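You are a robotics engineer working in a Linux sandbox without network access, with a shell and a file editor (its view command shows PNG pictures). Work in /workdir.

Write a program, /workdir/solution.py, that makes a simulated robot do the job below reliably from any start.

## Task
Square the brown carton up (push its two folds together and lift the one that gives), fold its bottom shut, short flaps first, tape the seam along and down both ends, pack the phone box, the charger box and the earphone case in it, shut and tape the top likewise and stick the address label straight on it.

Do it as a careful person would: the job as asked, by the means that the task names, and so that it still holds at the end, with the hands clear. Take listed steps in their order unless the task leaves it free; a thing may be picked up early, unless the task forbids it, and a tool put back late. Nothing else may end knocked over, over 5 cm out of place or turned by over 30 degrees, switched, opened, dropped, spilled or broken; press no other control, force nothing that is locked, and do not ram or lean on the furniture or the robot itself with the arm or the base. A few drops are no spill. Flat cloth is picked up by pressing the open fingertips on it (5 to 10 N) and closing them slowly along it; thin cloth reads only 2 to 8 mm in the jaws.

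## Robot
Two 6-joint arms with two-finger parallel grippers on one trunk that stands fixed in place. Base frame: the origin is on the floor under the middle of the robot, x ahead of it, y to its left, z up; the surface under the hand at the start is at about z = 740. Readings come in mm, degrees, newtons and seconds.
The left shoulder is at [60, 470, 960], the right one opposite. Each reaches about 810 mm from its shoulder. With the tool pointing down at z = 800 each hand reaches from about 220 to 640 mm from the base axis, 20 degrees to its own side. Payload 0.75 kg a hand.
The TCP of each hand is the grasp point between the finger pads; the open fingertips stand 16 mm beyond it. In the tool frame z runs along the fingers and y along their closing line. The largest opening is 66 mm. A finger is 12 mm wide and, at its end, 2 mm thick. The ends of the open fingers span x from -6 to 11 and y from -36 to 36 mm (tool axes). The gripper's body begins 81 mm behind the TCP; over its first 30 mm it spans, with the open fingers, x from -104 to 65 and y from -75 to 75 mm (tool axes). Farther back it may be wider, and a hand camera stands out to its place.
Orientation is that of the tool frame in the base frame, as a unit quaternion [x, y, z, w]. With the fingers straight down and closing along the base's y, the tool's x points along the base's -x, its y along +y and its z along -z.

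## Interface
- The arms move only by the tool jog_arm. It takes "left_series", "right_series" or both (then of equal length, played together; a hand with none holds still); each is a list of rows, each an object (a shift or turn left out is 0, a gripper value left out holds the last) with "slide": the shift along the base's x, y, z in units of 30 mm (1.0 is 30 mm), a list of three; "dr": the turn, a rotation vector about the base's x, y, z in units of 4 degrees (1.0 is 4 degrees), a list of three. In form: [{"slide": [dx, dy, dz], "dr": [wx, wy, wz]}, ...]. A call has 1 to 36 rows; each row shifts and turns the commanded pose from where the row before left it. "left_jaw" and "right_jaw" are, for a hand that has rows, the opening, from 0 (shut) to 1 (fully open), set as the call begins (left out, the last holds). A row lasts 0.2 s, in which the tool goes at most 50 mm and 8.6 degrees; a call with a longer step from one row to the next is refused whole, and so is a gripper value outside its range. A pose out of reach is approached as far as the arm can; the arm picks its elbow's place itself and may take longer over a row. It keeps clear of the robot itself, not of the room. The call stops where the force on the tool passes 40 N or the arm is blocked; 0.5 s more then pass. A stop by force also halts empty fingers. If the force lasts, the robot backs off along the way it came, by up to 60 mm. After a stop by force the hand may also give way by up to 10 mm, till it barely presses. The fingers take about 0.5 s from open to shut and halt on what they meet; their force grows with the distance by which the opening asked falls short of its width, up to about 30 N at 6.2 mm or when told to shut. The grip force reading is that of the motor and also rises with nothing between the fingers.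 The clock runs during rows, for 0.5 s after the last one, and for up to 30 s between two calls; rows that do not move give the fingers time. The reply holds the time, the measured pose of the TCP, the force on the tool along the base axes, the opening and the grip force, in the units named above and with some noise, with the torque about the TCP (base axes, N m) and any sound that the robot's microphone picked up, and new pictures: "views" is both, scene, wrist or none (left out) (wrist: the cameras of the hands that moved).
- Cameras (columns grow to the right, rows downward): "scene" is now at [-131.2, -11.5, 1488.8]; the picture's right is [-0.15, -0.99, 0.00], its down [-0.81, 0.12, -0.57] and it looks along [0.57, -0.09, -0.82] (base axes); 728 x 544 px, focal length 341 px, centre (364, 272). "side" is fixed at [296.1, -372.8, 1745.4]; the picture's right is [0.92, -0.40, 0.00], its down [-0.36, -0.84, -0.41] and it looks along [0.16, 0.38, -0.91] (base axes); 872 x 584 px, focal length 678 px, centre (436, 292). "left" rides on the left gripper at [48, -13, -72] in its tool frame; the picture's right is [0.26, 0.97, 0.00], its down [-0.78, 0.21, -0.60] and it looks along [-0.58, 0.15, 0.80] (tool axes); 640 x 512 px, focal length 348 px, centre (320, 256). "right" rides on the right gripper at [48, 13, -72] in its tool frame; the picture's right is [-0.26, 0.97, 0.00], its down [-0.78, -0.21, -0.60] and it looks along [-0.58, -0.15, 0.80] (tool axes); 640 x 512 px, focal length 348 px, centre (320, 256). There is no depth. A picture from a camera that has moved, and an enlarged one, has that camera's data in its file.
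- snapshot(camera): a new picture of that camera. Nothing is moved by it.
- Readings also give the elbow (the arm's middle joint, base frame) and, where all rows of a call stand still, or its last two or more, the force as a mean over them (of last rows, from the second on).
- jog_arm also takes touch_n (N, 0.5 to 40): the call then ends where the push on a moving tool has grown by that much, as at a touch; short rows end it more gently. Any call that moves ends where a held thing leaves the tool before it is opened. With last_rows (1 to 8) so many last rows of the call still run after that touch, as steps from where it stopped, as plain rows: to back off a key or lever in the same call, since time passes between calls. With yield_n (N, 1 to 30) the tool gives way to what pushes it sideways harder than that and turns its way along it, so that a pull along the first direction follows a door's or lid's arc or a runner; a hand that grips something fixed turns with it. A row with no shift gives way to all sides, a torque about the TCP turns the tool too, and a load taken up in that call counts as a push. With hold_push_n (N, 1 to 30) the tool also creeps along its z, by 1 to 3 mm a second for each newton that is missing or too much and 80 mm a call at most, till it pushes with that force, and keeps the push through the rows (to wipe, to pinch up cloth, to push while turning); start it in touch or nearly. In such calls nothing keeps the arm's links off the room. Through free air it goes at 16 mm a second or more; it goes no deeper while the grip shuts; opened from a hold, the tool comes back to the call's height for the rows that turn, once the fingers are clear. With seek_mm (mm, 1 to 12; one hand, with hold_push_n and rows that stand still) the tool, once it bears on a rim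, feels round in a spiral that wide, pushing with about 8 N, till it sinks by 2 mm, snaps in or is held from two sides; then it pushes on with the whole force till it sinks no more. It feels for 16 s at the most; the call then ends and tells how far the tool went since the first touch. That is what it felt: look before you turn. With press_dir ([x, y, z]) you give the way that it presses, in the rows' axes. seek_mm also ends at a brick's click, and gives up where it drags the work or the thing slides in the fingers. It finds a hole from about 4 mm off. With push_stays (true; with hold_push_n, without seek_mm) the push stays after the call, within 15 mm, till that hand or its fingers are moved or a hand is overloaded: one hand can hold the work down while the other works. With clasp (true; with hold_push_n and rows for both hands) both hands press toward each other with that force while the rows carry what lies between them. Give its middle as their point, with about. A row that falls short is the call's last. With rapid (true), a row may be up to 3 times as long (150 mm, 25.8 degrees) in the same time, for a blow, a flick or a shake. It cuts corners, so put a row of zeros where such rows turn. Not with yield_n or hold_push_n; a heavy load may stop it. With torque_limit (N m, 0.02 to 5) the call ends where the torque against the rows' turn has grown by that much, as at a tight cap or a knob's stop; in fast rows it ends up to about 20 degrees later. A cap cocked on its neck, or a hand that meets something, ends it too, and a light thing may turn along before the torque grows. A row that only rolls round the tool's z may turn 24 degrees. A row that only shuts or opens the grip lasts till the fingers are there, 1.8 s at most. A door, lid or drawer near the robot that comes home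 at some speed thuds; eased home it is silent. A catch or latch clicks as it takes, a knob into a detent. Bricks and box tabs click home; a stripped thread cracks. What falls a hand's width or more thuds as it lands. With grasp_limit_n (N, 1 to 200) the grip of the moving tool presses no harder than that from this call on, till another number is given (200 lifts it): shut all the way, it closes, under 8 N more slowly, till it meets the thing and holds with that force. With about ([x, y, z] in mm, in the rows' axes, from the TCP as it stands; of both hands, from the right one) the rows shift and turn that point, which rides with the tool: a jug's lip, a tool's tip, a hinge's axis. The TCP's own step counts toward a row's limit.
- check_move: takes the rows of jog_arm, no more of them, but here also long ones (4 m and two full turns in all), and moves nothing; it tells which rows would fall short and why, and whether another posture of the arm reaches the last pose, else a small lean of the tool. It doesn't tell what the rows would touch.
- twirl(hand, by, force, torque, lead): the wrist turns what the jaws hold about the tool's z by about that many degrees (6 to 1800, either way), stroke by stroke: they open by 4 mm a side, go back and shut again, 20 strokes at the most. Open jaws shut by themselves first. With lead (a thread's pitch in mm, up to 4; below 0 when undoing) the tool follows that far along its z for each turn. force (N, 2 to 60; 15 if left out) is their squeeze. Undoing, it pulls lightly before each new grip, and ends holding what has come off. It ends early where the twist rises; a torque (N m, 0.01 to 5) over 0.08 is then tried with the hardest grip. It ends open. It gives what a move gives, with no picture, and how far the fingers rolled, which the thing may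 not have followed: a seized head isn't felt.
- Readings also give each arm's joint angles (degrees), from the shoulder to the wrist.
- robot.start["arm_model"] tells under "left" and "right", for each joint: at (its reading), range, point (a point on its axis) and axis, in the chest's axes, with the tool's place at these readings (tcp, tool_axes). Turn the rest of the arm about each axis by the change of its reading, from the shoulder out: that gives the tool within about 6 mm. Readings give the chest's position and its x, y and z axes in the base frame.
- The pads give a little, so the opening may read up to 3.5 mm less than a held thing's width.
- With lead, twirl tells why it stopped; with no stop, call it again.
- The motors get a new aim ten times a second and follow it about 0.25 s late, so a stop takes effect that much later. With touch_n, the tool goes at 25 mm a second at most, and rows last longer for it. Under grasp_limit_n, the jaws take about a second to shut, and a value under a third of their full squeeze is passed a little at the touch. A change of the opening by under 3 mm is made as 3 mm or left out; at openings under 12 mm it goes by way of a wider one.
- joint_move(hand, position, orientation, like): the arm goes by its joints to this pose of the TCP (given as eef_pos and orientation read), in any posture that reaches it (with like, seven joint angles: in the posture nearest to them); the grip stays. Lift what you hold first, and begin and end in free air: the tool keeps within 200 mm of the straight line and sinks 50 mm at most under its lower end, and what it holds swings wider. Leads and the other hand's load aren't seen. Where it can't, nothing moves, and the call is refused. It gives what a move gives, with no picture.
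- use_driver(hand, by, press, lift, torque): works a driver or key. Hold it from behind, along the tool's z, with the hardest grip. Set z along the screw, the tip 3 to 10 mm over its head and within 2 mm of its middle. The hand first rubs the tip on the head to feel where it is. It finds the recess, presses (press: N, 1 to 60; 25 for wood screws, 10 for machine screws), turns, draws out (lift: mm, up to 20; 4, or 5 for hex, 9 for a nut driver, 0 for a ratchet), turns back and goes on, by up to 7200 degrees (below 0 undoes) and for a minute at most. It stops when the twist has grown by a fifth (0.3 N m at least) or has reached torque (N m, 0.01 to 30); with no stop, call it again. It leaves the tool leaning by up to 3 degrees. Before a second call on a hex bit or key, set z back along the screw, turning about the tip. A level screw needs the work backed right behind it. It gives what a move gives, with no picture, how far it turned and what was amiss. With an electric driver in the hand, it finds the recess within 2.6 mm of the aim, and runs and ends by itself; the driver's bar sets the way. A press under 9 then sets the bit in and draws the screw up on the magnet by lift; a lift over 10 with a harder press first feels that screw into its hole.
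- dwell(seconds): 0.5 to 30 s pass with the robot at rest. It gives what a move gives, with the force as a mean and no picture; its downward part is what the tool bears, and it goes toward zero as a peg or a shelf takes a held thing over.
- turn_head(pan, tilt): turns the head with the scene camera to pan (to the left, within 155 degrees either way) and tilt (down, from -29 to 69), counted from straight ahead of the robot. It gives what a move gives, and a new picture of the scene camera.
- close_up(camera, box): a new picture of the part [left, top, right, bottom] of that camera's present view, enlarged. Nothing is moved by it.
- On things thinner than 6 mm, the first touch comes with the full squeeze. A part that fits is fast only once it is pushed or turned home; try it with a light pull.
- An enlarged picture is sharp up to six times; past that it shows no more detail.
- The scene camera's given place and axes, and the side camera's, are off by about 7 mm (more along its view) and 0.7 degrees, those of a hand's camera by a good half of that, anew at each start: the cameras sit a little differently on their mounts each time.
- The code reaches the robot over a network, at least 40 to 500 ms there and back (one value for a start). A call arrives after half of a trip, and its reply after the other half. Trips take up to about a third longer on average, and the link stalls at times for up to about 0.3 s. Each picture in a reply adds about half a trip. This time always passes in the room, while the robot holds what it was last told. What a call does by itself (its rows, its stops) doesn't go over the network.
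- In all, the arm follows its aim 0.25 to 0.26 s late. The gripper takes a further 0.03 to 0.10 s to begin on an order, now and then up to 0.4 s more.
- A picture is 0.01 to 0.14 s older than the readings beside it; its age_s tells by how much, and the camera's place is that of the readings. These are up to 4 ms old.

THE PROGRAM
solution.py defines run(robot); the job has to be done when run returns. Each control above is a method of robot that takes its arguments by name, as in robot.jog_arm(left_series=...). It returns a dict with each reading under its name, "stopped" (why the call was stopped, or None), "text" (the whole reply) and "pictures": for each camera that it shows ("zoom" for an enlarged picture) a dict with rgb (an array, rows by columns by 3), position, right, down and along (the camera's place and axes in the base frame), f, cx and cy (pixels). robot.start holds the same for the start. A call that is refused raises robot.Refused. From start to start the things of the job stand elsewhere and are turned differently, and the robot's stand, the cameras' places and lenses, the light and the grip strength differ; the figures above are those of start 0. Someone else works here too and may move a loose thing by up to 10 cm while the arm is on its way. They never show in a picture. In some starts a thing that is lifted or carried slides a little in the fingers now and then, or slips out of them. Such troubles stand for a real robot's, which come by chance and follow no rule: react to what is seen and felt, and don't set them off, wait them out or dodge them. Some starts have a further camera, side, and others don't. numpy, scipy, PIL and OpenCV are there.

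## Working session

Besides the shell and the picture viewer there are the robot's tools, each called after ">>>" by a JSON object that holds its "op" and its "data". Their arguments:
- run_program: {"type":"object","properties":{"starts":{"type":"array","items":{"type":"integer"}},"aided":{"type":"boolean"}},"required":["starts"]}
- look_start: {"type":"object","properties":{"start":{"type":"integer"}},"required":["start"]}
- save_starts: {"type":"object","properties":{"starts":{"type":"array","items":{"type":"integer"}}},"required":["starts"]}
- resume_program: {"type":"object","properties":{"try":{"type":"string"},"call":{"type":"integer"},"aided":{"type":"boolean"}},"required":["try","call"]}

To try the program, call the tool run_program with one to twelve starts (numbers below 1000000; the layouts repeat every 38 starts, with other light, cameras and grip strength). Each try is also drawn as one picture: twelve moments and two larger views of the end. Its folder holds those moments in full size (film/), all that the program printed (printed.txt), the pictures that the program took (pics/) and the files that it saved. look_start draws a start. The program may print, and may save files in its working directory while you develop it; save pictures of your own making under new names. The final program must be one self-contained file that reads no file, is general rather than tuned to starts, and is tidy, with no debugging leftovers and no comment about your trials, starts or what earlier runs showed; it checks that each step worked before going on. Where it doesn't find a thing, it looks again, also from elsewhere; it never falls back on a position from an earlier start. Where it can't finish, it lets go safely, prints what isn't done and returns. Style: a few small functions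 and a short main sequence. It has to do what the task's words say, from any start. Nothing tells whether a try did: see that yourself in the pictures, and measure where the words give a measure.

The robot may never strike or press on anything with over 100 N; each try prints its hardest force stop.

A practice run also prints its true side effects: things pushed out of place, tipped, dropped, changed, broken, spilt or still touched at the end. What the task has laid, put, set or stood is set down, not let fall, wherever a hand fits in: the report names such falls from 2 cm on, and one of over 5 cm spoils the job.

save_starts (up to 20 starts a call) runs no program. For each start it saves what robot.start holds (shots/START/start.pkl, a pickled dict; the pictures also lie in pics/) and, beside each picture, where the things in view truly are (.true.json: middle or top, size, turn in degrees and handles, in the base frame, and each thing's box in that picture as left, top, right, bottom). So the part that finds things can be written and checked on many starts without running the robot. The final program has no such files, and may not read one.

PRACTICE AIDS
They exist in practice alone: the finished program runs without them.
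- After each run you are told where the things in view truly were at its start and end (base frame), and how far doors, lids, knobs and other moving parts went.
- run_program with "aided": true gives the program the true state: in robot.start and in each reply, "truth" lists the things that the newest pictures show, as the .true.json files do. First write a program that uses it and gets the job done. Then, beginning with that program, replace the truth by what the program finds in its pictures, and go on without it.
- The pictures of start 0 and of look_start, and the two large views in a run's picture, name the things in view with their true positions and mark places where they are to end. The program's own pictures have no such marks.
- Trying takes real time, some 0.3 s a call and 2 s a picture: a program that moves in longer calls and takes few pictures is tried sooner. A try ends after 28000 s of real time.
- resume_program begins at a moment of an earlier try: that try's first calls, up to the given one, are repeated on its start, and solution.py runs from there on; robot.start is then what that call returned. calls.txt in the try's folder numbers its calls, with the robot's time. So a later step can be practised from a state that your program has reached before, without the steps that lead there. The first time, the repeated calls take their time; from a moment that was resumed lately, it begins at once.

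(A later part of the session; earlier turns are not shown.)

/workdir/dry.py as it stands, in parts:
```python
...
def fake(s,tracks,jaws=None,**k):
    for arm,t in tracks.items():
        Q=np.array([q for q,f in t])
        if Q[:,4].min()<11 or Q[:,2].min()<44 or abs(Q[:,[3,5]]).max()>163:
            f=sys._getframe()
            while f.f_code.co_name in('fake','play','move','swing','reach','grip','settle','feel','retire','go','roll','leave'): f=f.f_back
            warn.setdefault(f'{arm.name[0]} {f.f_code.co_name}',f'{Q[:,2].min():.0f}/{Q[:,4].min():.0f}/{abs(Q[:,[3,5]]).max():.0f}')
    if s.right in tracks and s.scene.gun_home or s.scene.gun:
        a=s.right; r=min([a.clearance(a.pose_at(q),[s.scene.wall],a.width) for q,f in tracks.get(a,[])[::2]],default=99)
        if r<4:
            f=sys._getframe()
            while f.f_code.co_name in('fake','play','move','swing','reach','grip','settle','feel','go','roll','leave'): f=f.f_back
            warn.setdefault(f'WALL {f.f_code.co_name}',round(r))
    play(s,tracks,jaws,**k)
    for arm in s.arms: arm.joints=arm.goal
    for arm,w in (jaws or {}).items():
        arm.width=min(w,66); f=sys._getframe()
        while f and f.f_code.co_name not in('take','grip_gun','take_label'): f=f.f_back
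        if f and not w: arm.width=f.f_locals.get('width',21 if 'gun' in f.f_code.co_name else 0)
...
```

```bash
cd /workdir && sed -i "s/not in('take','grip_gun','take_label')/not in('take','grip_gun','take_gun','take_label')/" dry.py && cat src/core.py
```

```text
"""Squares a flat carton up, tapes its bottom, packs it, tapes its top and labels it."""
import math
from collections import namedtuple
from contextlib import suppress
from functools import cache, cached_property, lru_cache, partial
from itertools import combinations, islice, product

import cv2
import numpy as np
from scipy.spatial.transform import Rotation

X, Y, Z = np.eye(3)
ZERO = np.zeros(3)
TABLE = 740.0


class Trouble(Exception):
    """A step did not work out."""


class Dropped(Trouble):
    """What a hand held has slipped out of it."""


# ---------------------------------------------------------------- geometry

# A place, an orientation, and the force that the hand is to exert there.
Pose = namedtuple('Pose', 'p R force', defaults=(ZERO,))
# A block on the table: the middle of its base, the way of its length, and its length, width and height.
Thing = namedtuple('Thing', 'centre along size')


def vec(*values):
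    return np.array(values, float)


def norm(v):
    return math.hypot(*v)


def cross(a, b):
    return vec(a[1] * b[2] - a[2] * b[1], a[2] * b[0] - a[0] * b[2], a[0] * b[1] - a[1] * b[0])


def unit(v):
    return np.asarray(v, float) / norm(v)


def sin(degrees):
    return math.sin(math.radians(degrees))


def cos(degrees):
    return math.cos(math.radians(degrees))


def wrap(degrees, period=360):
    return (degrees + period / 2) % period - period / 2


def level(yaw):
    """The horizontal direction with this yaw."""
    return vec(cos(yaw), sin(yaw), 0)


def compass(count):
    """Horizontal directions all round."""
    angles = (np.arange(count) + 0.5) * 2 * math.pi / count
    return np.c_[np.cos(angles), np.sin(angles), 0 * angles]


def yaw_of(v):
    return math.degrees(math.atan2(v[1], v[0]))


def at_height(p, z):
    return vec(p[0], p[1], z)


def rotation(degrees):
    return cv2.Rodrigues(np.radians(degrees))[0]


def turn(axis, degrees):
    return rotation(unit(axis) * degrees)


def turn_between(a, b):
    """Rotation vector in degrees that takes orientation a to b."""
    return np.degrees(Rotation.from_matrix(b @ a.T).as_rotvec())


def frame(z, x=None, y=None):
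    """The orientation with this z axis whose x or y axis is nearest to the one given."""
    z = unit(z)
    x = unit(cross(cross(z, x) if y is None else y, z))
    return np.c_[x, cross(z, x), z]


def blend(a, b, s):
    return Pose(a.p + s * (b.p - a.p), rotation(turn_between(a.R, b.R) * s) @ a.R, a.force + s * (b.force - a.force))


def shifted(pose, shift, force=ZERO):
    return Pose(pose.p + shift, pose.R, force)


def distances(points, thing):
    """How far points are from a thing."""
    local = (points - thing.centre) @ np.c_[thing.along, cross(Z, thing.along), Z]
    beyond = np.c_[np.abs(local[:, :2]) - np.divide(thing.size[:2], 2), local[:, 2] - thing.size[2]]
    return np.linalg.norm(np.maximum(beyond, 0), axis=1) + np.minimum(beyond.max(1), 0)


# ---------------------------------------------------------------- arms

SHOULDER = vec(60, -470, 960)       # of the right arm; the left one is its mirror image
UPPER_ARM, FOREARM, HAND, ELBOW_SET = 305.9, 300.0, 200.0, 11.31
JOINT_LOW = vec(-173, -102, 28, -176, 4, -176)      # the wrist is never taken through its stretched posture
JOINT_HIGH = vec(173, 68, 176, 176, 124, 176)
STIFFNESS = vec(1.5, 3.8, 3.4, 0.9, 1.8, 0.17) * 1000       # N mm per degree
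FRICTION = vec(0.1, 0.62, 0.45, 0.2, 0.26, 0.2)             # degrees by which a moving joint trails
SAG = 7.6                                                   # N of its own weight that the arm does not make up for
FINGERTIPS = Pose(vec(0, 0, 16), np.eye(3))
# The hand as groups of balls (x, y, z in the tool frame, and radius): rail and wrist, camera, bracket; and one shut finger.
HAND_PARTS = [np.array([(x, y, -85, 16) for x in (-7, 7) for y in (-62, -31, 0, 31, 62)] + [(0, 0, -122, 28), (0, 0, -160, 36), (0, 0, -200, 34)]),
              np.array([(54, 0, -82, 22), (25, 0, -95, 14)]), np.array([(-90, -10, -117, 24), (-90, 10, -117, 24), (-45, 0, -112, 24)])]
FINGER_BALLS = np.array([(x * (0.35 * back + 1), 0.34 * back, 16 - back, 3 + back / 25) for back in (2, 20, 40, 64) for x in (-1, 0, 1)])


class Arm:
    """Kinematics of one arm, and the aims that make its soft joints follow a path and press as asked.

    Poses are those of the working frame: the fingertips, or the part of a held thing that does the work.
    """

    def __init__(self, name):
        self.name = name
        self.side = 1 if name == 'left' else -1
        self.mirror = np.diag([1.0, -self.side, 1.0])
        self.camera = Camera(name, self)
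        self.work, self.load, self.cargo = FINGERTIPS, 0.0, []
        self.force = ZERO
        self.offsets = np.zeros(6)      # true joint angles less their readings
        self.way = np.zeros(6)
        self.leads = np.array([-FRICTION, FRICTION])
        self.joints = self.goal = self.aim = self.width = None

    def tcp(self, q):
        upper, fore = 90 - q[1] - ELBOW_SET, 90 - q[1] - q[2]
        wrist = (level(q[0]) * (UPPER_ARM * cos(upper) + FOREARM * cos(fore))
                 + Z * (UPPER_ARM * sin(upper) + FOREARM * sin(fore)))
        T = rotation(Z * q[0]) @ rotation(Y * -fore) @ rotation(X * q[3]) @ rotation(Y * q[4]) @ rotation(X * q[5])
        R = np.c_[-T[:, 2], T[:, 1], T[:, 0]]
        return Pose(self.mirror @ (SHOULDER + wrist + HAND * R[:, 2]), self.mirror @ R @ self.mirror)

    def pose_at(self, q):
        p, R, _ = self.tcp(q)
        return Pose(p + R @ self.work.p, R @ self.work.R)

    @property
    def pose(self):
        """Where the working frame is."""
        return self.pose_at(self.joints)

    @property
    def target(self):
        """Where the working frame was last sent."""
        return self.pose_at(self.goal)._replace(force=self.force)

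    @property
    def busy(self):
        """Whether the hand holds something, or holds it down."""
        return bool(self.load) or self.force.any()

    def hold(self, pose, weight, cargo):
        """Makes the frame of a held thing, which is at this pose, the working frame; cargo is its balls in that frame."""
        p, R, _ = self.tcp(self.joints)
        self.work, self.load, self.cargo = Pose(R.T @ (pose.p - p), R.T @ pose.R), weight, cargo

    def holding_at(self, pose):
        """The working frame's pose when the fingertips are at this one."""
        return Pose(pose.p + pose.R @ (self.work.p - FINGERTIPS.p), pose.R @ self.work.R)

    def release(self):
        self.work, self.load, self.cargo = FINGERTIPS, 0.0, []

    def posture(self, pose):
        """The joint angles that put the working frame at this pose; None if there are none."""
        R = pose.R @ self.work.R.T
        wrist = self.mirror @ (pose.p - R @ self.work.p - HAND * R[:, 2]) - SHOULDER
        span, out = norm(wrist), norm(wrist[:2])
        if not 60 < span < UPPER_ARM + FOREARM:
            return None
        upper = math.atan2(wrist[2], out) + math.acos((UPPER_ARM ** 2 + span ** 2 - FOREARM ** 2) / (2 * UPPER_ARM * span))
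        fore = math.degrees(math.atan2(wrist[2] - UPPER_ARM * math.sin(upper), out - UPPER_ARM * math.cos(upper)))
        q1, q2 = yaw_of(wrist), 90 - math.degrees(upper) - ELBOW_SET
        R = self.mirror @ R @ self.mirror
        T = rotation(Y * fore) @ rotation(Z * -q1) @ np.c_[R[:, 2], R[:, 1], -R[:, 0]]
        q = vec(q1, q2, 90 - fore - q2, yaw_of((-T[2, 0], T[1, 0])), math.degrees(math.acos(np.clip(T[0, 0], -1, 1))),
                yaw_of((T[0, 2], T[0, 1])))
        return q if np.all(q - self.offsets > JOINT_LOW) and np.all(q - self.offsets < JOINT_HIGH) else None

    def solve(self, pose, near=None):
        q = self.posture(pose)
        if q is None or near is not None and np.abs(q - near).max() > 50:
            raise Trouble(f'the {self.name} hand cannot reach {np.round(pose.p)}')
        return q

    def reaches(self, pose):
        """Whether the arm gets there with its elbow well bent and its wrist off its limits."""
        q = self.posture(pose)
        return q is not None and q[2] > 48 and q[4] > 13 and np.abs(q[[3, 5]]).max() < 162

    def homeward(self, point):
        """The horizontal direction from a point to the shoulder."""
        return unit(at_height(self.mirror @ SHOULDER - point, 0))

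    def raised(self, pose, height):
        """A pose this far above another, tipped toward the shoulder if it can't be reached otherwise."""
        axis = cross(Z, self.homeward(pose.p))
        poses = [Pose(pose.p + height * Z, turn(axis, lean) @ pose.R) for lean in range(0, 45, 4)]
        return next(filter(self.reaches, poses), poses[0])

    def hand_balls(self, pose, opening):
        """The groups of balls (middles, radii) that make up the hand at this pose, with its fingers that far apart."""
        fingers = [(FINGER_BALLS + (0, opening / 2, 0, 0)) * (1, side, 1, 1) for side in (-1, 1)]
        return [(pose.p + (part[:, :3] - self.work.p) @ self.work.R @ pose.R.T, part[:, 3]) for part in HAND_PARTS + fingers]

    def clearance(self, pose, things, opening):
        """The least room between things and the hand with what it holds."""
        cargo = [([pose.p + pose.R @ middle], [radius]) for middle, radius in self.cargo]
        middles, radii = map(np.concatenate, zip(*self.hand_balls(pose, opening), *cargo))
        return min([(distances(middles, thing) - radii).min() for thing in things], default=math.inf)

    def limbs(self):
        """The arm as it stands, in groups of balls whose hulls hold it."""
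        q, hand = self.joints, self.hand_balls(self.pose, self.width)
        elbow = self.mirror @ (SHOULDER + UPPER_ARM * (level(q[0]) * sin(q[1] + ELBOW_SET) + Z * cos(q[1] + ELBOW_SET)))
        return [(middles, radii + 3) for middles, radii in hand] + [(np.array([hand[0][0][-1], elbow]), vec(38, 55)),
                                                                   (np.array([elbow, self.mirror @ SHOULDER]), vec(55, 55))]

    def levers(self, q, point):
        """Shift in mm, per radian of each joint, of a point fixed in the tool frame."""
        places = [self.tcp(q + 0.01 * step) for step in np.vstack([np.zeros(6), np.eye(6)])]
        places = np.array([p + R @ point for p, R, _ in places])
        return (places[1:] - places[0]) / math.radians(0.01)

    def lead_to(self, q, force):
        """The aim for the next row: ahead of q by what friction, weight and the wanted force take up."""
        step = q - self.goal
        self.way = np.clip(self.way + step / 0.08, -1, 1)
        self.goal, self.force = q, force
        torque = self.levers(q, vec(0, 0, -0.7 * HAND))[:, 2] * SAG
        if self.load or force.any():
            torque += self.levers(q, self.work.p) @ force + self.levers(q, self.work.p / 2)[:, 2] * self.load
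        return self.tcp(q - self.offsets + (self.leads * [1 - self.way, 1 + self.way]).sum(0) / 2 + torque / STIFFNESS)

    def learn(self):
        """Takes from what the joints are off by, in free air, how far ahead their aims have to be."""
        error = self.goal - self.joints
        self.leads = self.leads + error * np.array([self.way < -0.5, self.way > 0.5])
        self.leads = np.clip(self.leads, -3 * FRICTION - 0.5, 3 * FRICTION + 0.5)
        self.way = np.where(np.abs(error) > 0.1, np.sign(error), self.way)

    def set_offsets(self, offsets):
        self.joints, self.goal = self.joints + offsets - self.offsets, self.goal + offsets - self.offsets
        self.offsets = offsets

    def lag(self):
        """How far the working frame is short of where it was sent."""
        return self.target.p - self.pose.p


def row_count(a, b, mm, degrees):
    return max(1, math.ceil(max(norm(b.p - a.p) / mm, norm(turn_between(a.R, b.R)) / degrees,
                                norm(b.force - a.force) / 3) - 1e-6))


class Rig:
    """The robot, with moves along poses for one arm or both."""

    def __init__(self, robot):
        self.robot = robot
        self.left, self.right = self.arms = Arm('left'), Arm('right')
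        self.head = Camera('scene')
        self.heard = []
        self.scene = Scene()
        self.read(robot.start)
        for arm in self.arms:
            self.restart(arm)
            arm.aim = Pose(arm.aim.p + 8 * Z, frame(-Z, y=Y))

    def read(self, reply):
        for arm in self.arms:
            if arm.name + '_width' in reply:
                arm.joints = np.delete(vec(*reply[arm.name + '_joint angles']), 2) + arm.offsets
                arm.width = reply[arm.name + '_width']
        for line in reply['text'].split('\n'):
            if line.startswith('heard:'):
                self.heard += line[6:].replace(',', ' ').split()
        return reply

    def call(self, control, **arguments):
        try:
            return self.read(getattr(self.robot, control)(**arguments))
        except self.robot.Refused as refusal:
            raise Trouble(f'{control} was refused: {refusal}')

    @staticmethod
    def restart(arm):
        """After a stop the controller goes on from where the arm is."""
        arm.goal, arm.aim, arm.force = arm.joints, arm.tcp(arm.joints - arm.offsets), ZERO
        arm.way = np.zeros(6)

    def move(self, paths, speed=25, jaws=None, rest=0, **options):
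        """Takes the arms along their paths, {arm: pose or poses}, in step; speed is in mm a row."""
        paths = {arm: [path] if isinstance(path, Pose) else list(path) for arm, path in paths.items()}
        here = {arm: arm.target for arm in paths}
        tracks = {arm: [(arm.goal, arm.force)] for arm in paths}
        for i in range(max(map(len, paths.values()))):
            there = {arm: path[min(i, len(path) - 1)] for arm, path in paths.items()}
            rows = max(row_count(here[arm], there[arm], speed, min(6, 2 + speed / 5)) for arm in paths)
            for arm, track in tracks.items():
                for row in range(1, rows + 1):
                    pose = blend(here[arm], there[arm], row / rows)
                    track.append((arm.solve(pose, near=track[-1][0]), pose.force))
            here = there
        self.play({arm: track[1:] + track[-1:] * rest for arm, track in tracks.items()}, jaws, **options)

    def route(self, arm, pose, opening):
        """Joint angles, a row apart, on the lowest way to a pose that keeps the hand off the obstacles."""
        def room(q):
            return arm.clearance(arm.pose_at(q), obstacles, opening)

        end, obstacles, routes = arm.solve(pose), self.scene.obstacles(), []
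        for height in (0, 40, 80, 130, 190):
            try:
                stops = [arm.goal] + [arm.solve(arm.raised(arm.pose_at(q), height)) for q in (arm.goal, end) if height] + [end]
            except Trouble:
                break
            route = [a + (b - a) * s for a, b in zip(stops, stops[1:])
                     for s in np.linspace(0, 1, 2 + int(np.abs((b - a) / vec(4, 4, 4, 7, 7, 8)).max()))[1:]]
            routes.append((min(map(room, route)), route))
            if routes[-1][0] > min(25, room(arm.goal) - 2, room(end) - 2):
                break
        return max(routes, key=lambda route: route[0])[1]

    def swing(self, poses, jaws=None):
        """Takes the arms through free air to their poses, {arm: pose}."""
        routes = {arm: self.route(arm, pose, max(arm.width, (jaws or {}).get(arm, 0))) for arm, pose in poses.items()}
        rows = max(map(len, routes.values()))
        self.play({arm: [(route[min(row, len(route) - 1)], ZERO) for row in range(rows)] for arm, route in routes.items()}, jaws)

    def play(self, tracks, jaws=None, **options):
        """Sends rows that lead the arms through their tracks of (joint angles, force)."""
        series = {arm: [] for arm in tracks}
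        for steps in zip(*tracks.values()):
            aims = {arm: arm.lead_to(*step) for arm, step in zip(tracks, steps)}
            parts = max(row_count(arm.aim, aim, 48, 8.3) for arm, aim in aims.items())
            for arm, aim in aims.items():
                series[arm] += parts * [{'slide': list((aim.p - arm.aim.p) / 30 / parts),
                                         'dr': list(turn_between(arm.aim.R, aim.R) / 4 / parts)}]
                arm.aim = aim
        options.update({arm.name + '_jaw': float(np.clip(mm / 66, 0, 1)) for arm, mm in (jaws or {}).items()})
        for first in range(0, max(map(len, series.values())), 36):
            reply = self.call('jog_arm', **{arm.name + '_series': rows[first:first + 36]
                                            for arm, rows in series.items()}, **options)
            emptied = [arm for arm in self.arms if arm.load and arm.width < 10]
            if reply['stopped'] or emptied or 'out of reach' in reply['text']:
                for arm in self.arms if reply['stopped'] else tracks:
                    self.restart(arm)
                if emptied or 'left the tool' in (reply['stopped'] or ''):
                    for arm in self.arms:
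                        arm.release()
                    raise Dropped('something slipped out of a hand')
                raise Trouble(reply['stopped'] or 'an arm was in its own way or the other one\'s')

    def settle(self, *arms, within=1.5):
        """Corrects what the arms, in free air, are off by."""
        for _ in range(3):
            off = [arm for arm in arms if norm(arm.lag()) > within]
            if not off:
                break
            for arm in off:
                arm.learn()
            self.play({arm: [(arm.goal, arm.force)] for arm in off})

    def reach(self, paths, **options):
        self.move(paths, **options)
        self.settle(*paths)

    def feel(self, ways, most=30):
        """Edges the arms on the way they came, {arm: direction}, until each is held up; tells whether all were."""
        trails = {arm: [arm.pose.p @ way] for arm, way in ways.items()}
        for _ in range(int(most / 3)):
            self.move({arm: shifted(arm.target, 3 * ways[arm], arm.force) for arm in trails})
            for arm, trail in list(trails.items()):
                trail.append(arm.pose.p @ ways[arm])
                if len(trail) > 2 and trail[-1] - trail[-3] < 2.2:
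                    del trails[arm]
            if not trails:
                return True
        return False

    def grip(self, arm, opening, **options):
        """Sets the opening in mm and gives the fingers time."""
        self.play({arm: [(arm.goal, arm.force)] * 4}, {arm: opening}, **options)

    def retire(self, *arms):
        """Takes the hands that are not busy up and aside, out of the head's view of the table."""
        homes = {arm: Pose(vec(280, 520 * arm.side, 1060), frame(-Z, x=-X)) for arm in arms or self.arms if not arm.busy}
        away = {arm: home for arm, home in homes.items() if norm(arm.target.p - home.p) > 5}
        if away:
            self.swing(away)

    def wait(self, seconds):
        parts = math.ceil(seconds / 30)
        for _ in range(parts):
            self.call('dwell', seconds=seconds / parts)


def leaning(toward, lean, x=None, y=None):
    """Fingers down, with the hand tipped toward this horizontal direction."""
    return frame(-Z * cos(lean) - toward * sin(lean), x=x, y=y)
```

```bash
cd /workdir && cat src/sight.py src/find.py
```

```text
# ---------------------------------------------------------------- cameras

# The right hand's camera in its tool frame, and a block round one finger.
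HAND_CAMERA = Pose(vec(48, 13, -72), frame(vec(-0.58, -0.15, 0.8), x=vec(-0.26, 0.97, 0)))
FINGER = np.array([(x * way, y, z) for way in (1, -1) for x, y, z in
                   ((8, -2, 18), (8, 5, 18), (16, 14, -8), (26, 42, -45), (26, -2, -45), (26, -2, -75), (26, 42, -75))], float)
DIRECTIONS = np.arange(0, 180, 15)
# A picture with the camera that took it, the readings of the camera's arm, and the limbs of the others.
Shot = namedtuple('Shot', 'camera picture joints width limbs')


class Camera:
    """The head's camera or a hand's, and by how much it is off from where it is said to be."""

    def __init__(self, name, arm=None):
        self.name, self.arm = name, arm
        self.spread = vec(4, 4, 4, 0.4, 0.4, 0.4, 1.5, 0.5, 0.5, 3, 3, 3) if arm else vec(10, 10, 10, 0.7, 0.7, 0.7)
        self.errors = 0 * self.spread       # shift and turn on the mount, then the offsets of the arm's joints
        self.whole = None

    def shot(self, rig, picture):
        readings = (self.arm.joints - self.arm.offsets, self.arm.width) if self.arm else (None, None)
        return Shot(self, picture, *readings, [limb for arm in rig.arms if arm is not self.arm for limb in arm.limbs()])

    def pose(self, shot, errors):
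        """Where the camera truly was for a shot."""
        p, R = vec(*shot.picture['position']), frame(shot.picture['along'], x=shot.picture['right'])
        if not self.arm:
            return Pose(p + errors[:3], rotation(errors[3:]) @ R)
        read, true = self.arm.tcp(shot.joints), self.arm.tcp(shot.joints + errors[6:])
        return Pose(true.p + true.R @ (read.R.T @ (p - read.p) + errors[:3]), true.R @ rotation(errors[3:6]) @ read.R.T @ R)

    def aiming(self, place, point, roll=0.0):
        """The fingertips' pose that has this hand's camera at place, looking at point."""
        mirror = self.arm.mirror
        mount = mirror @ HAND_CAMERA.R @ np.diag([mirror[1, 1], 1, 1])
        R = frame(point - place, y=Z) @ turn(Z, roll) @ mount.T
        return Pose(place + R @ (FINGERTIPS.p - mirror @ HAND_CAMERA.p), R)


class View:
    """A picture, placed in the room."""

    def __init__(self, shot):
        self.shot, self.rgb, self.f = shot, shot.picture['rgb'], shot.picture['f']
        self.centre = vec(shot.picture['cx'], shot.picture['cy']) - 0.5
        self.p, self.R, _ = shot.camera.pose(shot, shot.camera.errors)
        self.blurred = {}

    def without(self, thing):
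        """The same view, with what a thing covers left out."""
        corners = np.array(list(product((-0.5, 0.5), (-0.5, 0.5), (0, 1)))) * thing.size
        corners = thing.centre + corners @ np.array([thing.along, cross(Z, thing.along), Z])
        return View(self.shot._replace(limbs=self.shot.limbs + [(corners, np.ones(8))]))

    def pixels(self, points):
        local = (points - self.p) @ self.R
        return local[..., :2] / np.maximum(local[..., 2:], 1) * self.f + self.centre

    def rays(self, pixels):
        """Unit directions, in the camera's axes, through these pixels."""
        rays = np.c_[(pixels - self.centre) / self.f, np.ones(len(pixels))]
        return rays / np.linalg.norm(rays, axis=1, keepdims=True)

    @cached_property
    def free(self):
        """Where the robot is not in the picture."""
        free, arm = np.ones(self.rgb.shape[:2], np.uint8), self.shot.camera.arm
        hulls = [(middles + compass(10)[:, None] @ frame(middles[0] - self.p, x=self.R[:, 0]).T * radii[:, None]).reshape(-1, 3)
                 for middles, radii in self.shot.limbs]
        for side in (1, -1) if arm else ():
            p, R, _ = arm.tcp(self.shot.joints + arm.offsets)
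            hulls.append(p + ((FINGER + Y * self.shot.width / 2) * (1, side, 1)) @ R.T)
        for corners in hulls:
            if ((corners - self.p) @ self.R[:, 2]).mean() > 0:
                cv2.fillConvexPoly(free, cv2.convexHull(np.int32(np.clip(self.pixels(corners), -2e4, 2e4))), 0)
        return free

    @cached_property
    def features(self):
        """Rays through marked spots, and what these spots look like."""
        grey = np.log(cv2.cvtColor(self.rgb, cv2.COLOR_RGB2GRAY) + np.float32(12))
        even = np.uint8(np.clip(128 + 110 * (grey - cv2.GaussianBlur(grey, (0, 0), 25)), 0, 255))
        spots, looks = cv2.SIFT_create(1200, contrastThreshold=0.02, enable_precise_upscale=True,
                                       ).detectAndCompute(even, cv2.erode(self.free, np.ones((9, 9))))
        if len(spots) < 10:
            return np.zeros((0, 3)), np.zeros((0, 128))
        return self.rays(np.array([spot.pt for spot in spots])), np.sqrt(looks / looks.sum(1, keepdims=True))

    @cached_property
    def ridges(self):
        """For each of the directions, how clearly an edge runs that way through each pixel: from 0 to 1."""
        image = cv2.GaussianBlur(np.float32(self.rgb), (0, 0), 0.9)
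        dx, dy = cv2.Sobel(image, -1, 1, 0), cv2.Sobel(image, -1, 0, 1)
        slopes = (cv2.filter2D(dy * cos(angle) - dx * sin(angle), -1, streak(angle, 5)) for angle in DIRECTIONS)
        strengths = np.array([cv2.transform(slope * slope, np.ones((1, 3))) for slope in slopes])
        usual = np.exp(cv2.GaussianBlur(np.log(strengths.mean(0) + 4), (0, 0), 14))
        crests = [strength >= cv2.dilate(strength, np.uint8(streak(angle + 90, 1) > 0.1)) for strength, angle in zip(strengths, DIRECTIONS)]
        return (crests & (strengths > 0.6 * strengths.max(0))) * self.free * strengths / (strengths + 7 * usual)

    def nearness(self, reach):
        """The ridges, spread over about this many pixels, less what is found by chance."""
        reach = max(1, round(reach))
        if reach not in self.blurred:
            disc = cv2.getStructuringElement(cv2.MORPH_ELLIPSE, (reach // 2 * 2 + 1,) * 2)
            maps = [cv2.GaussianBlur(cv2.dilate(cv2.blur(ridge, (3, 3)) * 3 if reach > 2 else ridge, disc), (0, 0), reach / 2.5) for ridge in self.ridges]
            self.blurred[reach] = np.pad([near - cv2.blur(near, (8 * reach + 1,) * 2) for near in maps], ((0, 0), (1, 1), (1, 1))).astype(np.float16)
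        return self.blurred[reach]

    def trace(self, points, ways):
        """The pixels of points on edges, and the unit directions in which these edges run there."""
        pixels = self.pixels(points)
        ways = self.pixels(points + ways) - pixels
        return pixels, ways / (np.linalg.norm(ways, axis=-1, keepdims=True) + 1e-9)

    def sample(self, maps, pixels, ways):
        """The values of a padded stack of maps, one for each direction."""
        which = np.rint(np.arctan2(ways[..., 1], ways[..., 0]) / math.pi * len(DIRECTIONS)).astype(int) % len(DIRECTIONS)
        column, row = (np.clip(pixels[..., i] + 1.5, 0, maps.shape[2 - i] - 1).astype(int) for i in (0, 1))
        return maps[which, row, column].astype(np.float32)

    def shows(self, points):
        pixels = np.rint(np.clip(self.pixels(points), -1, self.rgb.shape[1::-1])).astype(int) + 1
        return np.pad(self.free, 1)[pixels[..., 1], pixels[..., 0]] > 0


def streak(angle, reach):
    """A kernel that averages along a line."""
    x, y = np.meshgrid(*[np.arange(-reach, reach + 1)] * 2)
    kernel = np.maximum(0, 1 - np.abs(y * cos(angle) - x * sin(angle))) * (np.hypot(x, y) < reach + 0.5)
    return np.float32(kernel / kernel.sum())


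def look(rig, camera):
    """All that a camera sees."""
    camera.whole = camera.shot(rig, rig.call('snapshot', camera=camera.name)['pictures'][camera.name])
    return View(camera.whole)


def look_at(rig, camera, point, radius):
    """What a camera sees within about this radius of a point, enlarged."""
    whole = View(camera.whole) if camera.whole and not camera.arm else look(rig, camera)
    size = vec(*whole.rgb.shape[1::-1])
    half = np.clip(radius * whole.f / norm(point - whole.p) / size[0], 1 / 12, 1 / 2) * size
    if half[0] > 0.4 * size[0] and camera.arm:
        return whole
    middle = np.clip(whole.pixels(point), half, size - half)
    box = [int(round(value)) for value in (*(middle - half), *(middle + half))]
    return View(camera.shot(rig, rig.call('close_up', camera=camera.name, box=box)['pictures']['zoom']))


# ---------------------------------------------------------------- calibration

def matches(a, b):
    """Pairs of rays with which two views see the same spots."""
    (rays_a, looks_a), (rays_b, looks_b) = a.features, b.features
    if not len(rays_a) or not len(rays_b) or norm(a.p - b.p) < 20:
        return np.zeros((0, 6))
    alike = looks_a @ looks_b.T
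    partner, (second, best) = alike.argmax(1), np.partition(alike, -2, axis=1)[:, -2:].T
    sure = (alike.argmax(0)[partner] == np.arange(len(partner))) & (1 - best < 0.64 * (1 - second))
    pairs = np.c_[rays_a[sure], rays_b[partner[sure]]]
    pairs = pairs[np.abs(miss(b.p - a.p, pairs[:, :3] @ a.R.T, pairs[:, 3:] @ b.R.T)) < 12]
    if len(pairs) < 14:
        return pairs[:0]
    agree = cv2.findEssentialMat(pairs[:, :2] / pairs[:, 2:3], pairs[:, 3:5] / pairs[:, 5:], np.eye(3), cv2.RANSAC, 0.999, 0.003)[1]
    agree = np.zeros(len(pairs), bool) if agree is None else agree.ravel() > 0
    return pairs[agree] if agree.sum() > max(12, 0.4 * len(pairs)) else pairs[:0]


def miss(baseline, rays_a, rays_b):
    """By how many degrees pairs of rays from two places fail to meet."""
    scale = np.sqrt((np.cross(baseline, rays_a) ** 2 + np.cross(baseline, rays_b) ** 2).sum(-1) + 1e-6)
    return np.degrees((baseline * np.cross(rays_a, rays_b)).sum(-1) / scale)


def fit(residuals, start, spread, scales):
    """Robust least squares, less tolerant with each scale, for values that lie within about spread of start.

    Gives the values, and how uncertain they still are.
    """
    values = start
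    for scale in scales:
        now = residuals(values)
        slopes = np.array([residuals(values + step) - now for step in np.diag(spread * 1e-3)]) * 1e3
        weighted = slopes / (1 + (now / scale) ** 2) ** 2 / scale ** 2
        covariance = np.linalg.inv(weighted @ slopes.T + np.eye(len(start)))
        values = values - spread * (covariance @ (weighted @ now + (values - start) / spread))
    return values, spread * np.sqrt(np.diag(covariance))


def fit_cameras(cameras, views):
    """Finds the errors of cameras and joints that make the views agree; tells how uncertain the wrists still are, in degrees."""
    found = [(i, j, matches(views[i], views[j])[:120]) for i, j in combinations(range(len(views)), 2)]
    first, second = np.repeat([(i, j) for i, j, _ in found], [len(pairs) for _, _, pairs in found], axis=0).T
    pairs = np.vstack([pairs for _, _, pairs in found])
    spread = np.concatenate([camera.spread for camera in cameras])

    def errors_in(values):
        return dict(zip(cameras, np.split(values, np.cumsum([len(camera.spread) for camera in cameras]))))

    def misses(values):
        errors = errors_in(values)
        poses = [view.shot.camera.pose(view.shot, errors[view.shot.camera]) for view in views]
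        p, R = np.array([pose.p for pose in poses]), np.array([pose.R for pose in poses])
        return miss(p[second] - p[first], np.einsum('nij,nj->ni', R[first], pairs[:, :3]), np.einsum('nij,nj->ni', R[second], pairs[:, 3:]))

    values, doubt = fit(misses, 0 * spread, spread, (5, 4, 2, 1, 0.5, 0.3, 0.2, 0.15, 0.15))
    for camera, errors in errors_in(values).items():
        camera.errors = errors
        if camera.arm:
            camera.arm.set_offsets(errors[6:])
    return max(doubts[9:11].max() for camera, doubts in errors_in(doubt).items() if camera.arm)


def calibration_poses(arm):
    """Varied poses, high over the table, from which a hand's camera sees the printed things at the back."""
    draw = np.random.default_rng(0).uniform
    while True:
        place = vec(draw(250, 520), 140 * arm.side - 110 + draw(-190, 190), draw(940, 1120))
        point = vec(draw(520, 700), 110 * arm.side - 70 + draw(-200, 200), 800)
        pose = arm.camera.aiming(place, point, draw(-150, 150))
        q = arm.posture(pose)
        if (q is not None and q[2] > 55 and q[4] > 22 and np.abs(q[[3, 5]]).max() < 135 and pose.p[0] < 520
                and arm.clearance(pose, [Thing(TABLE * Z, X, (2000, 2000, 100))], 66) > 45):
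            yield pose


def calibrate(rig):
    """Learns from pictures how far the joints' readings and the cameras' places are off."""
    rig.retire()
    rig.head.whole = rig.head.shot(rig, rig.call('turn_head', pan=-11, tilt=52)['pictures']['scene'])
    views = [look_at(rig, rig.head, point, 290) for point in (vec(680, -260, 830), vec(640, 200, 810), vec(420, 60, TABLE))]
    poses = {arm: calibration_poses(arm) for arm in rig.arms}
    for count in (10, 8):
        for arm in rig.arms:
            for pose in sorted(islice(poses[arm], count), key=lambda pose: arm.solve(pose)[5]):
                rig.swing({arm: pose})
                views.append(look(rig, arm.camera))
            rig.retire(arm)
        doubt = fit_cameras([rig.head, rig.left.camera, rig.right.camera], views)
        if doubt < 0.15:
            return
    raise Trouble('the cameras show too little to calibrate the arms')


def views_of(rig, point, radius):
    """Ever more views of a place: the head's with the free hands out of the way, a wider one, then these hands' own, too."""
    rig.retire()
    yield [look_at(rig, rig.head, point, radius)]
    views = [look_at(rig, rig.head, point, 1.3 * radius)]
    yield views
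    for arm in sorted((arm for arm in rig.arms if not arm.busy), key=lambda arm: -arm.side * point[1]):
        place = point + arm.homeward(point) * max(170, norm(arm.mirror @ SHOULDER - point) - 470)
        rig.swing({arm: arm.camera.aiming(at_height(place, 1120), point)}, jaws={arm: 66})
        views = views + [look(rig, arm.camera)]
        rig.retire(arm)
        yield from (views, views[-1:])
# ---------------------------------------------------------------- finding things by their edges

# Points on the edges of something, the ways these edges run, and the blocks (middle, axes, half sizes) that can hide them.
# A model makes such a shape from some values, the first of them x, y and yaw, and from the place of the eye.
Shape = namedtuple('Shape', 'points ways blocks')
# A model's values, and how well its edges then agree with the pictures.
Match = namedtuple('Match', 'values score')


@cache
def block_edges(size, spacing):
    points, ways = [], []
    for axis, length in enumerate(size):
        count = round(length / spacing)
        for corner in {(a * size[axis - 2] / 2, b * size[axis - 1] / 2) for a in (-1, 1) for b in (-1, 1)}:
            points += [np.roll((length * ((i + 0.5) / count - 0.5), *corner), axis) for i in range(count)]
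            ways += count * [np.eye(3)[axis]]
    return np.array(points), np.array(ways)


def block(middle, size, axes=np.eye(3), spacing=8):
    points, ways = block_edges(size, spacing)
    return Shape(middle + points @ axes.T, ways @ axes.T, [(middle, axes, np.divide(size, 2))])


def ring(middle, radius, count):
    return Shape(middle + compass(count) * radius, np.cross(Z, compass(count)), [])


def drum(middle, radius, width, eye, count):
    """The near face of a cylinder about z, the half of its far rim that shows, and its sides."""
    near, facing = Z * math.copysign(width / 2, eye[2] - middle[2]), turn(Z, yaw_of(eye - middle) - 90)
    rim = compass(count)[:count // 2] @ facing.T
    sides = [middle + facing[:, 0] * radius * side + near * part for side in (-1, 1) for part in np.linspace(-0.8, 0.8, 6)]
    return joined(ring(middle + near, radius, count), Shape(middle - near + rim * radius, np.cross(Z, rim), []), Shape(sides, 12 * [Z], []))


def pebble(middle, size, eye):
    """The outline of a block with well rounded edges."""
    reach = compass(90) @ frame(middle - eye, x=vec(1, 0.1, 0)).T * np.divide(size, 2)
    rim = np.cbrt(reach) / (np.abs(reach) ** (4 / 3)).sum(1, keepdims=True) ** 0.25 * np.divide(size, 2)
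    run = np.cumsum(np.linalg.norm(rim - np.roll(rim, 1, axis=0), axis=1))
    points = np.array([np.interp(np.linspace(0, run[-1], 41), run, column, period=run[-1]) for column in rim.T]).T
    return Shape(middle + (points[1:] + points[:-1]) / 2, np.diff(points, axis=0), [])


def joined(*shapes):
    return Shape(np.vstack([shape.points for shape in shapes]), np.vstack([shape.ways for shape in shapes]),
                 [solid for shape in shapes for solid in shape.blocks])


def placed(shape, p, R):
    return Shape(p + shape.points @ R.T, shape.ways @ R.T, [(p + R @ middle, R @ axes, half) for middle, axes, half in shape.blocks])


def on_table(make):
    """The model of a thing that stands on the table; make gives its shape from the eye's place and the further values."""
    def model(values, eye):
        p, R = vec(*values[:2], TABLE), turn(Z, values[2])
        return placed(make((eye - p) @ R, *values[3:]), p, R)
    return model


def in_sight(view, shape):
    """Which points of a shape none of its own blocks hides."""
    clear = np.ones(len(shape.points), bool)
    for middle, axes, half in shape.blocks:
        starts, ends = (shape.points - middle) @ axes, (view.p - middle) @ axes
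        crossings = (np.multiply.outer((-1, 1), np.maximum(half - 0.3, 0))[:, None] - starts) / (ends - starts + 1e-9)
        enter, leave = crossings.min(0).max(1), crossings.max(0).min(1)
        clear &= (leave <= np.maximum(enter, 0)) | (enter > 1)
    return np.flatnonzero(clear)


def agreement(views, model, values, tolerance, shifts=ZERO[None], most=1000):
    """How well the edges of a model, moved by each of the shifts, lie on those in the views."""
    total, count = 0.0, 0
    for view in views:
        shape = model(values, view.p)
        chosen = in_sight(view, shape)
        chosen = chosen[::1 + len(chosen) // most]
        near = view.nearness(tolerance * view.f / 100 / math.ceil(norm(shape.points.mean(0) - view.p) / 100))
        points = shape.points[chosen] + shifts[:, None]
        total += view.sample(near, *view.trace(points, shape.ways[chosen])).sum(1)
        count += 0.3 * len(chosen) + 0.7 * view.shows(points).sum(1)
    return total / count


def scan(views, model, guess, reach, swing, step, keep=1):
    """The best few places, within reach in x and y and swing in yaw of a guess, on a grid with this step in mm."""
    shifts = np.array([(x, y, 0) for x in steps(reach[0], step) for y in steps(reach[1], step)])
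    radius = np.linalg.norm(model(guess, views[0].p).points[:, :2] - guess[:2], axis=1).max()
    moves = [np.pad(vec(0, 0, yaw), (0, len(guess) - 3)) for yaw in steps(swing, math.degrees(1.3 * step / radius))]
    scores = np.array([agreement(views, model, guess + move, step, shifts, 100 if len(shifts) > 200 else 300) for move in moves])
    best = []
    for _ in range(keep):
        i, j = np.unravel_index(scores.argmax(), scores.shape)
        best.append(guess + moves[i] + np.pad(shifts[j], (0, len(guess) - 3)))
        scores[max(0, i - 2):i + 3, np.linalg.norm(shifts - shifts[j], axis=1) < 2.5 * step] = -1
    return best


def evidence(view, shape):
    """How much of a shape's edges a view bears out, less how much it does not; edges that coincide there count once."""
    chosen = np.intersect1d(in_sight(view, shape), np.flatnonzero(view.shows(shape.points)))
    scale = view.f / norm(shape.points.mean(0) - view.p)
    pixels, ways = map(np.float32, view.trace(shape.points[chosen], shape.ways[chosen]))
    along, across = (axes @ pixels.T - (axes * pixels).sum(1)[:, None] for axes in (ways, ways[:, ::-1] * np.float32((1, -1))))
    overlap = np.exp(-np.minimum((along ** 2 / 64 + across ** 2 / 16) / scale ** 2 + 4 - 4 * (ways @ ways.T) ** 2, 20)).sum(1)
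    return ((view.sample(view.nearness(4 * scale), pixels, ways) - 0.27) / overlap).sum()


def tune(views, model, values, index, options):
    """The values with one of them changed to the option that suits the views best; in doubt, it stays about as it is."""
    def merit(option):
        return sum(evidence(view, model(option, view.p)) for view in views) + 2 * math.exp(-((option - values)[index] / 14) ** 2)

    return max((np.where(np.arange(len(values)) == index, option, values) for option in options), key=merit)


def steps(reach, step):
    return np.linspace(-reach, reach, 2 * math.ceil(reach / step) + 1)


def refine(views, model, values, spread, reaches=(4, 2.5, 1.5)):
    """Draws the edges of a model onto the nearest clear ones, within these reaches in mm."""
    for reach in reaches:
        pulls = []
        for view in views:
            shape = model(values, view.p)
            chosen = in_sight(view, shape)
            scale = view.f / norm(shape.points.mean(0) - view.p)
            pixels, ways = view.trace(shape.points[chosen], shape.ways[chosen])
            normals, offsets = ways[:, ::-1] * (-1, 1), steps(max(2, 1.5 * reach * scale), 0.5)
            clarity = view.sample(view.nearness(1), pixels + normals * offsets[:, None, None], ways)
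            nearest = (clarity * np.exp(-(offsets[:, None] / offsets[-1]) ** 2)).argmax(0)
            weights = np.maximum(clarity[nearest, np.arange(len(chosen))], 0) * min(1, 1 / scale)
            pulls.append((view, chosen, pixels + normals * offsets[nearest, None], normals * weights[:, None]))

        def residuals(values):
            return np.concatenate([((view.pixels(model(values, view.p).points[chosen]) - goals) * normals).sum(1)
                                   for view, chosen, goals, normals in pulls])

        values = fit(residuals, values, spread, (reach / 2, reach / 4))[0]
    return Match(values, np.mean([agreement(views, model, values, tolerance) for tolerance in (2, 5)]))


def locate(views, model, guesses, reach, swing, step=6, keep=2, spread=vec(10, 10, 5)):
    """The best match of a model within reach and swing of some guesses."""
    found = [values for guess in guesses for values in scan(views, model, guess, reach, swing, step, keep)]
    found = [scan(views, model, values, (step, step), min(swing, 5), 3)[0] for values in found]
    return max((refine(views, model, values, spread) for values in found), key=lambda match: match.score)


def plan_of(view, tint, x, y, height=0.0):
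    """A weighted sum of log red, green and blue, on a level grid."""
    points = np.dstack(np.meshgrid(x, y, [TABLE + height], indexing='ij'))
    shade = np.log(view.rgb + np.float32(12)) @ np.float32(tint)
    return cv2.remap(shade, np.float32(view.pixels(points)), None, cv2.INTER_LINEAR, None, cv2.BORDER_REPLICATE)


def contrasts(view, kind, middle, reach):
    """The places within reach of a middle, and by how much the colour of this kind of thing stands out at each."""
    x, y = (middle[i] + steps(reach[i] + 60, 4) for i in (0, 1))
    plan = plan_of(view, kind.tint, x, y, kind.height)
    contrast = cv2.GaussianBlur(plan, (0, 0), kind.radius / 8) - cv2.GaussianBlur(plan, (0, 0), kind.radius / 3)
    return np.dstack(np.meshgrid(x, y, indexing='ij'))[12:-12, 12:-12], contrast[12:-12, 12:-12]


def search(views, kind, guess, reach, swing):
    """The best match in outline and colour of a kind of thing, among the places that either points to."""
    def match_near(place):
        values, score = locate(views, kind.model, [vec(*place[:2], guess[2])], (45, 45), swing, 5)
        return Match(values, score * np.clip(max(contrasts(view, kind, values, (8, 8))[1].max() for view in views) / 0.12, 0, 1))

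    places, contrast = contrasts(views[0], kind, guess, reach)
    peaks = contrast >= cv2.dilate(contrast, np.ones((15, 15)))
    places = [*places[peaks][np.argsort(-contrast[peaks])[:3]], *scan(views, kind.model, guess, reach, swing, 8, 3)]
    return max(map(match_near, places), key=lambda match: match.score)


# ---------------------------------------------------------------- what the things look like

LONG, SHORT, WALL, FLAP, CARD = 220.0, 150.0, 96.0, 76.0, 3.3      # inner sizes of the carton, and its thickness
SIZES = {'phone box': (140, 58, 34), 'charger box': (75, 50, 34), 'earphone case': (58, 46, 24), 'label': (114, 76, 75)}
# The gun's frame: the origin in the roller, x from the handle to the roller, y to the blade's side.
GUN_HANDLE, GUN_HUB, GUN_HEIGHT = vec(-235, 32.6, 0), vec(-105.2, 59.7, 0), 29.0
UPRIGHT, SHUT = (0, 0, 0, 0), (90, 90, 90, 90)


def tube(skew, upper=UPRIGHT, lower=UPRIGHT):
    """The carton about its middle, skew degrees off square, with its flaps folded in by these angles from side x on."""
    a, b, parts = X * LONG / 2, level(90 + skew) * SHORT / 2, []
    for side, (middle, half) in enumerate(((a, b), (b, -a), (-a, -b), (-b, a))):
        along, outward, length, hinge = unit(half), cross(unit(half), Z), (SHORT, LONG)[side % 2], WALL / 2 - (3.7, 0)[side % 2]
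        middle = middle + outward * CARD / 2
        parts.append(block(middle, (length, CARD, 2 * hinge), np.c_[along, outward, Z], 10))
        for up, angle in ((Z, upper[side]), (-Z, lower[side])):
            way = up * cos(angle) - outward * sin(angle)
            parts.append(block(middle + up * hinge + way * FLAP / 2, (length - 5, CARD, FLAP), np.c_[along, cross(way, along), way], 10))
    return joined(*parts)


@lru_cache
def lying_tube(opening):
    """The carton on a long wall, its left fold toward x, with the middle of its upper wall over the origin."""
    return placed(tube(90 - opening), vec(SHORT / 2 * cos(opening), 0, CARD + SHORT / 2 * sin(opening)), np.c_[X, Z, -Y])


def gun_shape(eye):
    face = ring(GUN_HUB + 24 * Z, 38, 36) if eye[2] > 0 else block(vec(-100, 43, -27), (160, 58, 0), spacing=12)
    return joined(drum(GUN_HUB, 54, 48, eye, 48), face, drum(ZERO, 12, 52, eye, 16), block(GUN_HANDLE + 5 * X, (125, 22, 26), spacing=6))


def lying_gun(point, x, y, yaw, upturned=0):
    """The pose of the gun on the table, with this point of it at x, y."""
    R = turn(Z, yaw) @ (turn(X, 180) @ turn(Y, 4) if upturned > 0.5 else np.eye(3))
    return Pose(vec(x, y, TABLE + GUN_HEIGHT) - at_height(R @ point, (R @ GUN_HUB)[2]), R)


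def gun_at(pose, eye):
    return placed(gun_shape((eye - pose.p) @ pose.R), pose.p, pose.R)


# A model, and the thing's most telling patch: weights of log red, green and blue that mark it, its height and its radius.
Kind = namedtuple('Kind', 'model tint height radius')
KINDS = {
    'phone box': Kind(on_table(lambda eye: block(17 * Z, SIZES['phone box'], spacing=6)), (-0.2, 0.4, 0.6), 28, 45),
    'charger box': Kind(on_table(lambda eye: block(17 * Z, SIZES['charger box'], spacing=4)), (1, -0.5, -0.3), 12, 28),
    'earphone case': Kind(on_table(lambda eye: pebble(12 * Z, (59, 46.5, 26), eye)), (-0.7, 1, -0.3), 14, 24),
    'label': Kind(on_table(lambda eye: block(75 * Z, (114, 76, 0), spacing=5)), (0.3, 0.3, 0.4), 75, 38),
    'tape gun': Kind(lambda values, eye: gun_at(lying_gun(GUN_HUB, *values), eye), (-1, 0, 1), 54, 30),
}
HANDLE = Kind(on_table(lambda eye: block(25 * Z, (125, 22, 26), spacing=5)), (-1, 0, 1), 30, 16)
LYING = on_table(lambda eye, opening=2: lying_tube(opening))
BOTTOM_UP = on_table(lambda eye, skew, *flaps: placed(tube(skew, flaps), Z * (FLAP + WALL / 2), np.eye(3)))
TOP_UP = on_table(lambda eye, skew, *flaps: placed(tube(skew, flaps, SHUT), Z * (CARD / 2 + WALL / 2), np.eye(3)))


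def bare_wood(view):
    """The x at which the table begins, the y at which the mat does, and the y at which the table ends on the right."""
    x, left, right = np.arange(200, 400, 4), np.arange(130, 330, 4), np.arange(-820, -560, 4)
    edge = x[np.diff(np.percentile(plan_of(view, (1, 0, -1), x, np.arange(-400, 150, 8)), 35, axis=1)).argmax()] + 14
    blueness = np.median(plan_of(view, (-1, 0, 1), edge + np.arange(20, 260, 6), left), axis=0)
    redness = np.percentile(plan_of(view, (1, 0, -1), edge + np.arange(10, 480, 6), right), 65, axis=0)
    return edge, left[np.diff(blueness).argmax()] + 2, right[(redness[2:] - redness[:-2]).argmax()] + 4
```

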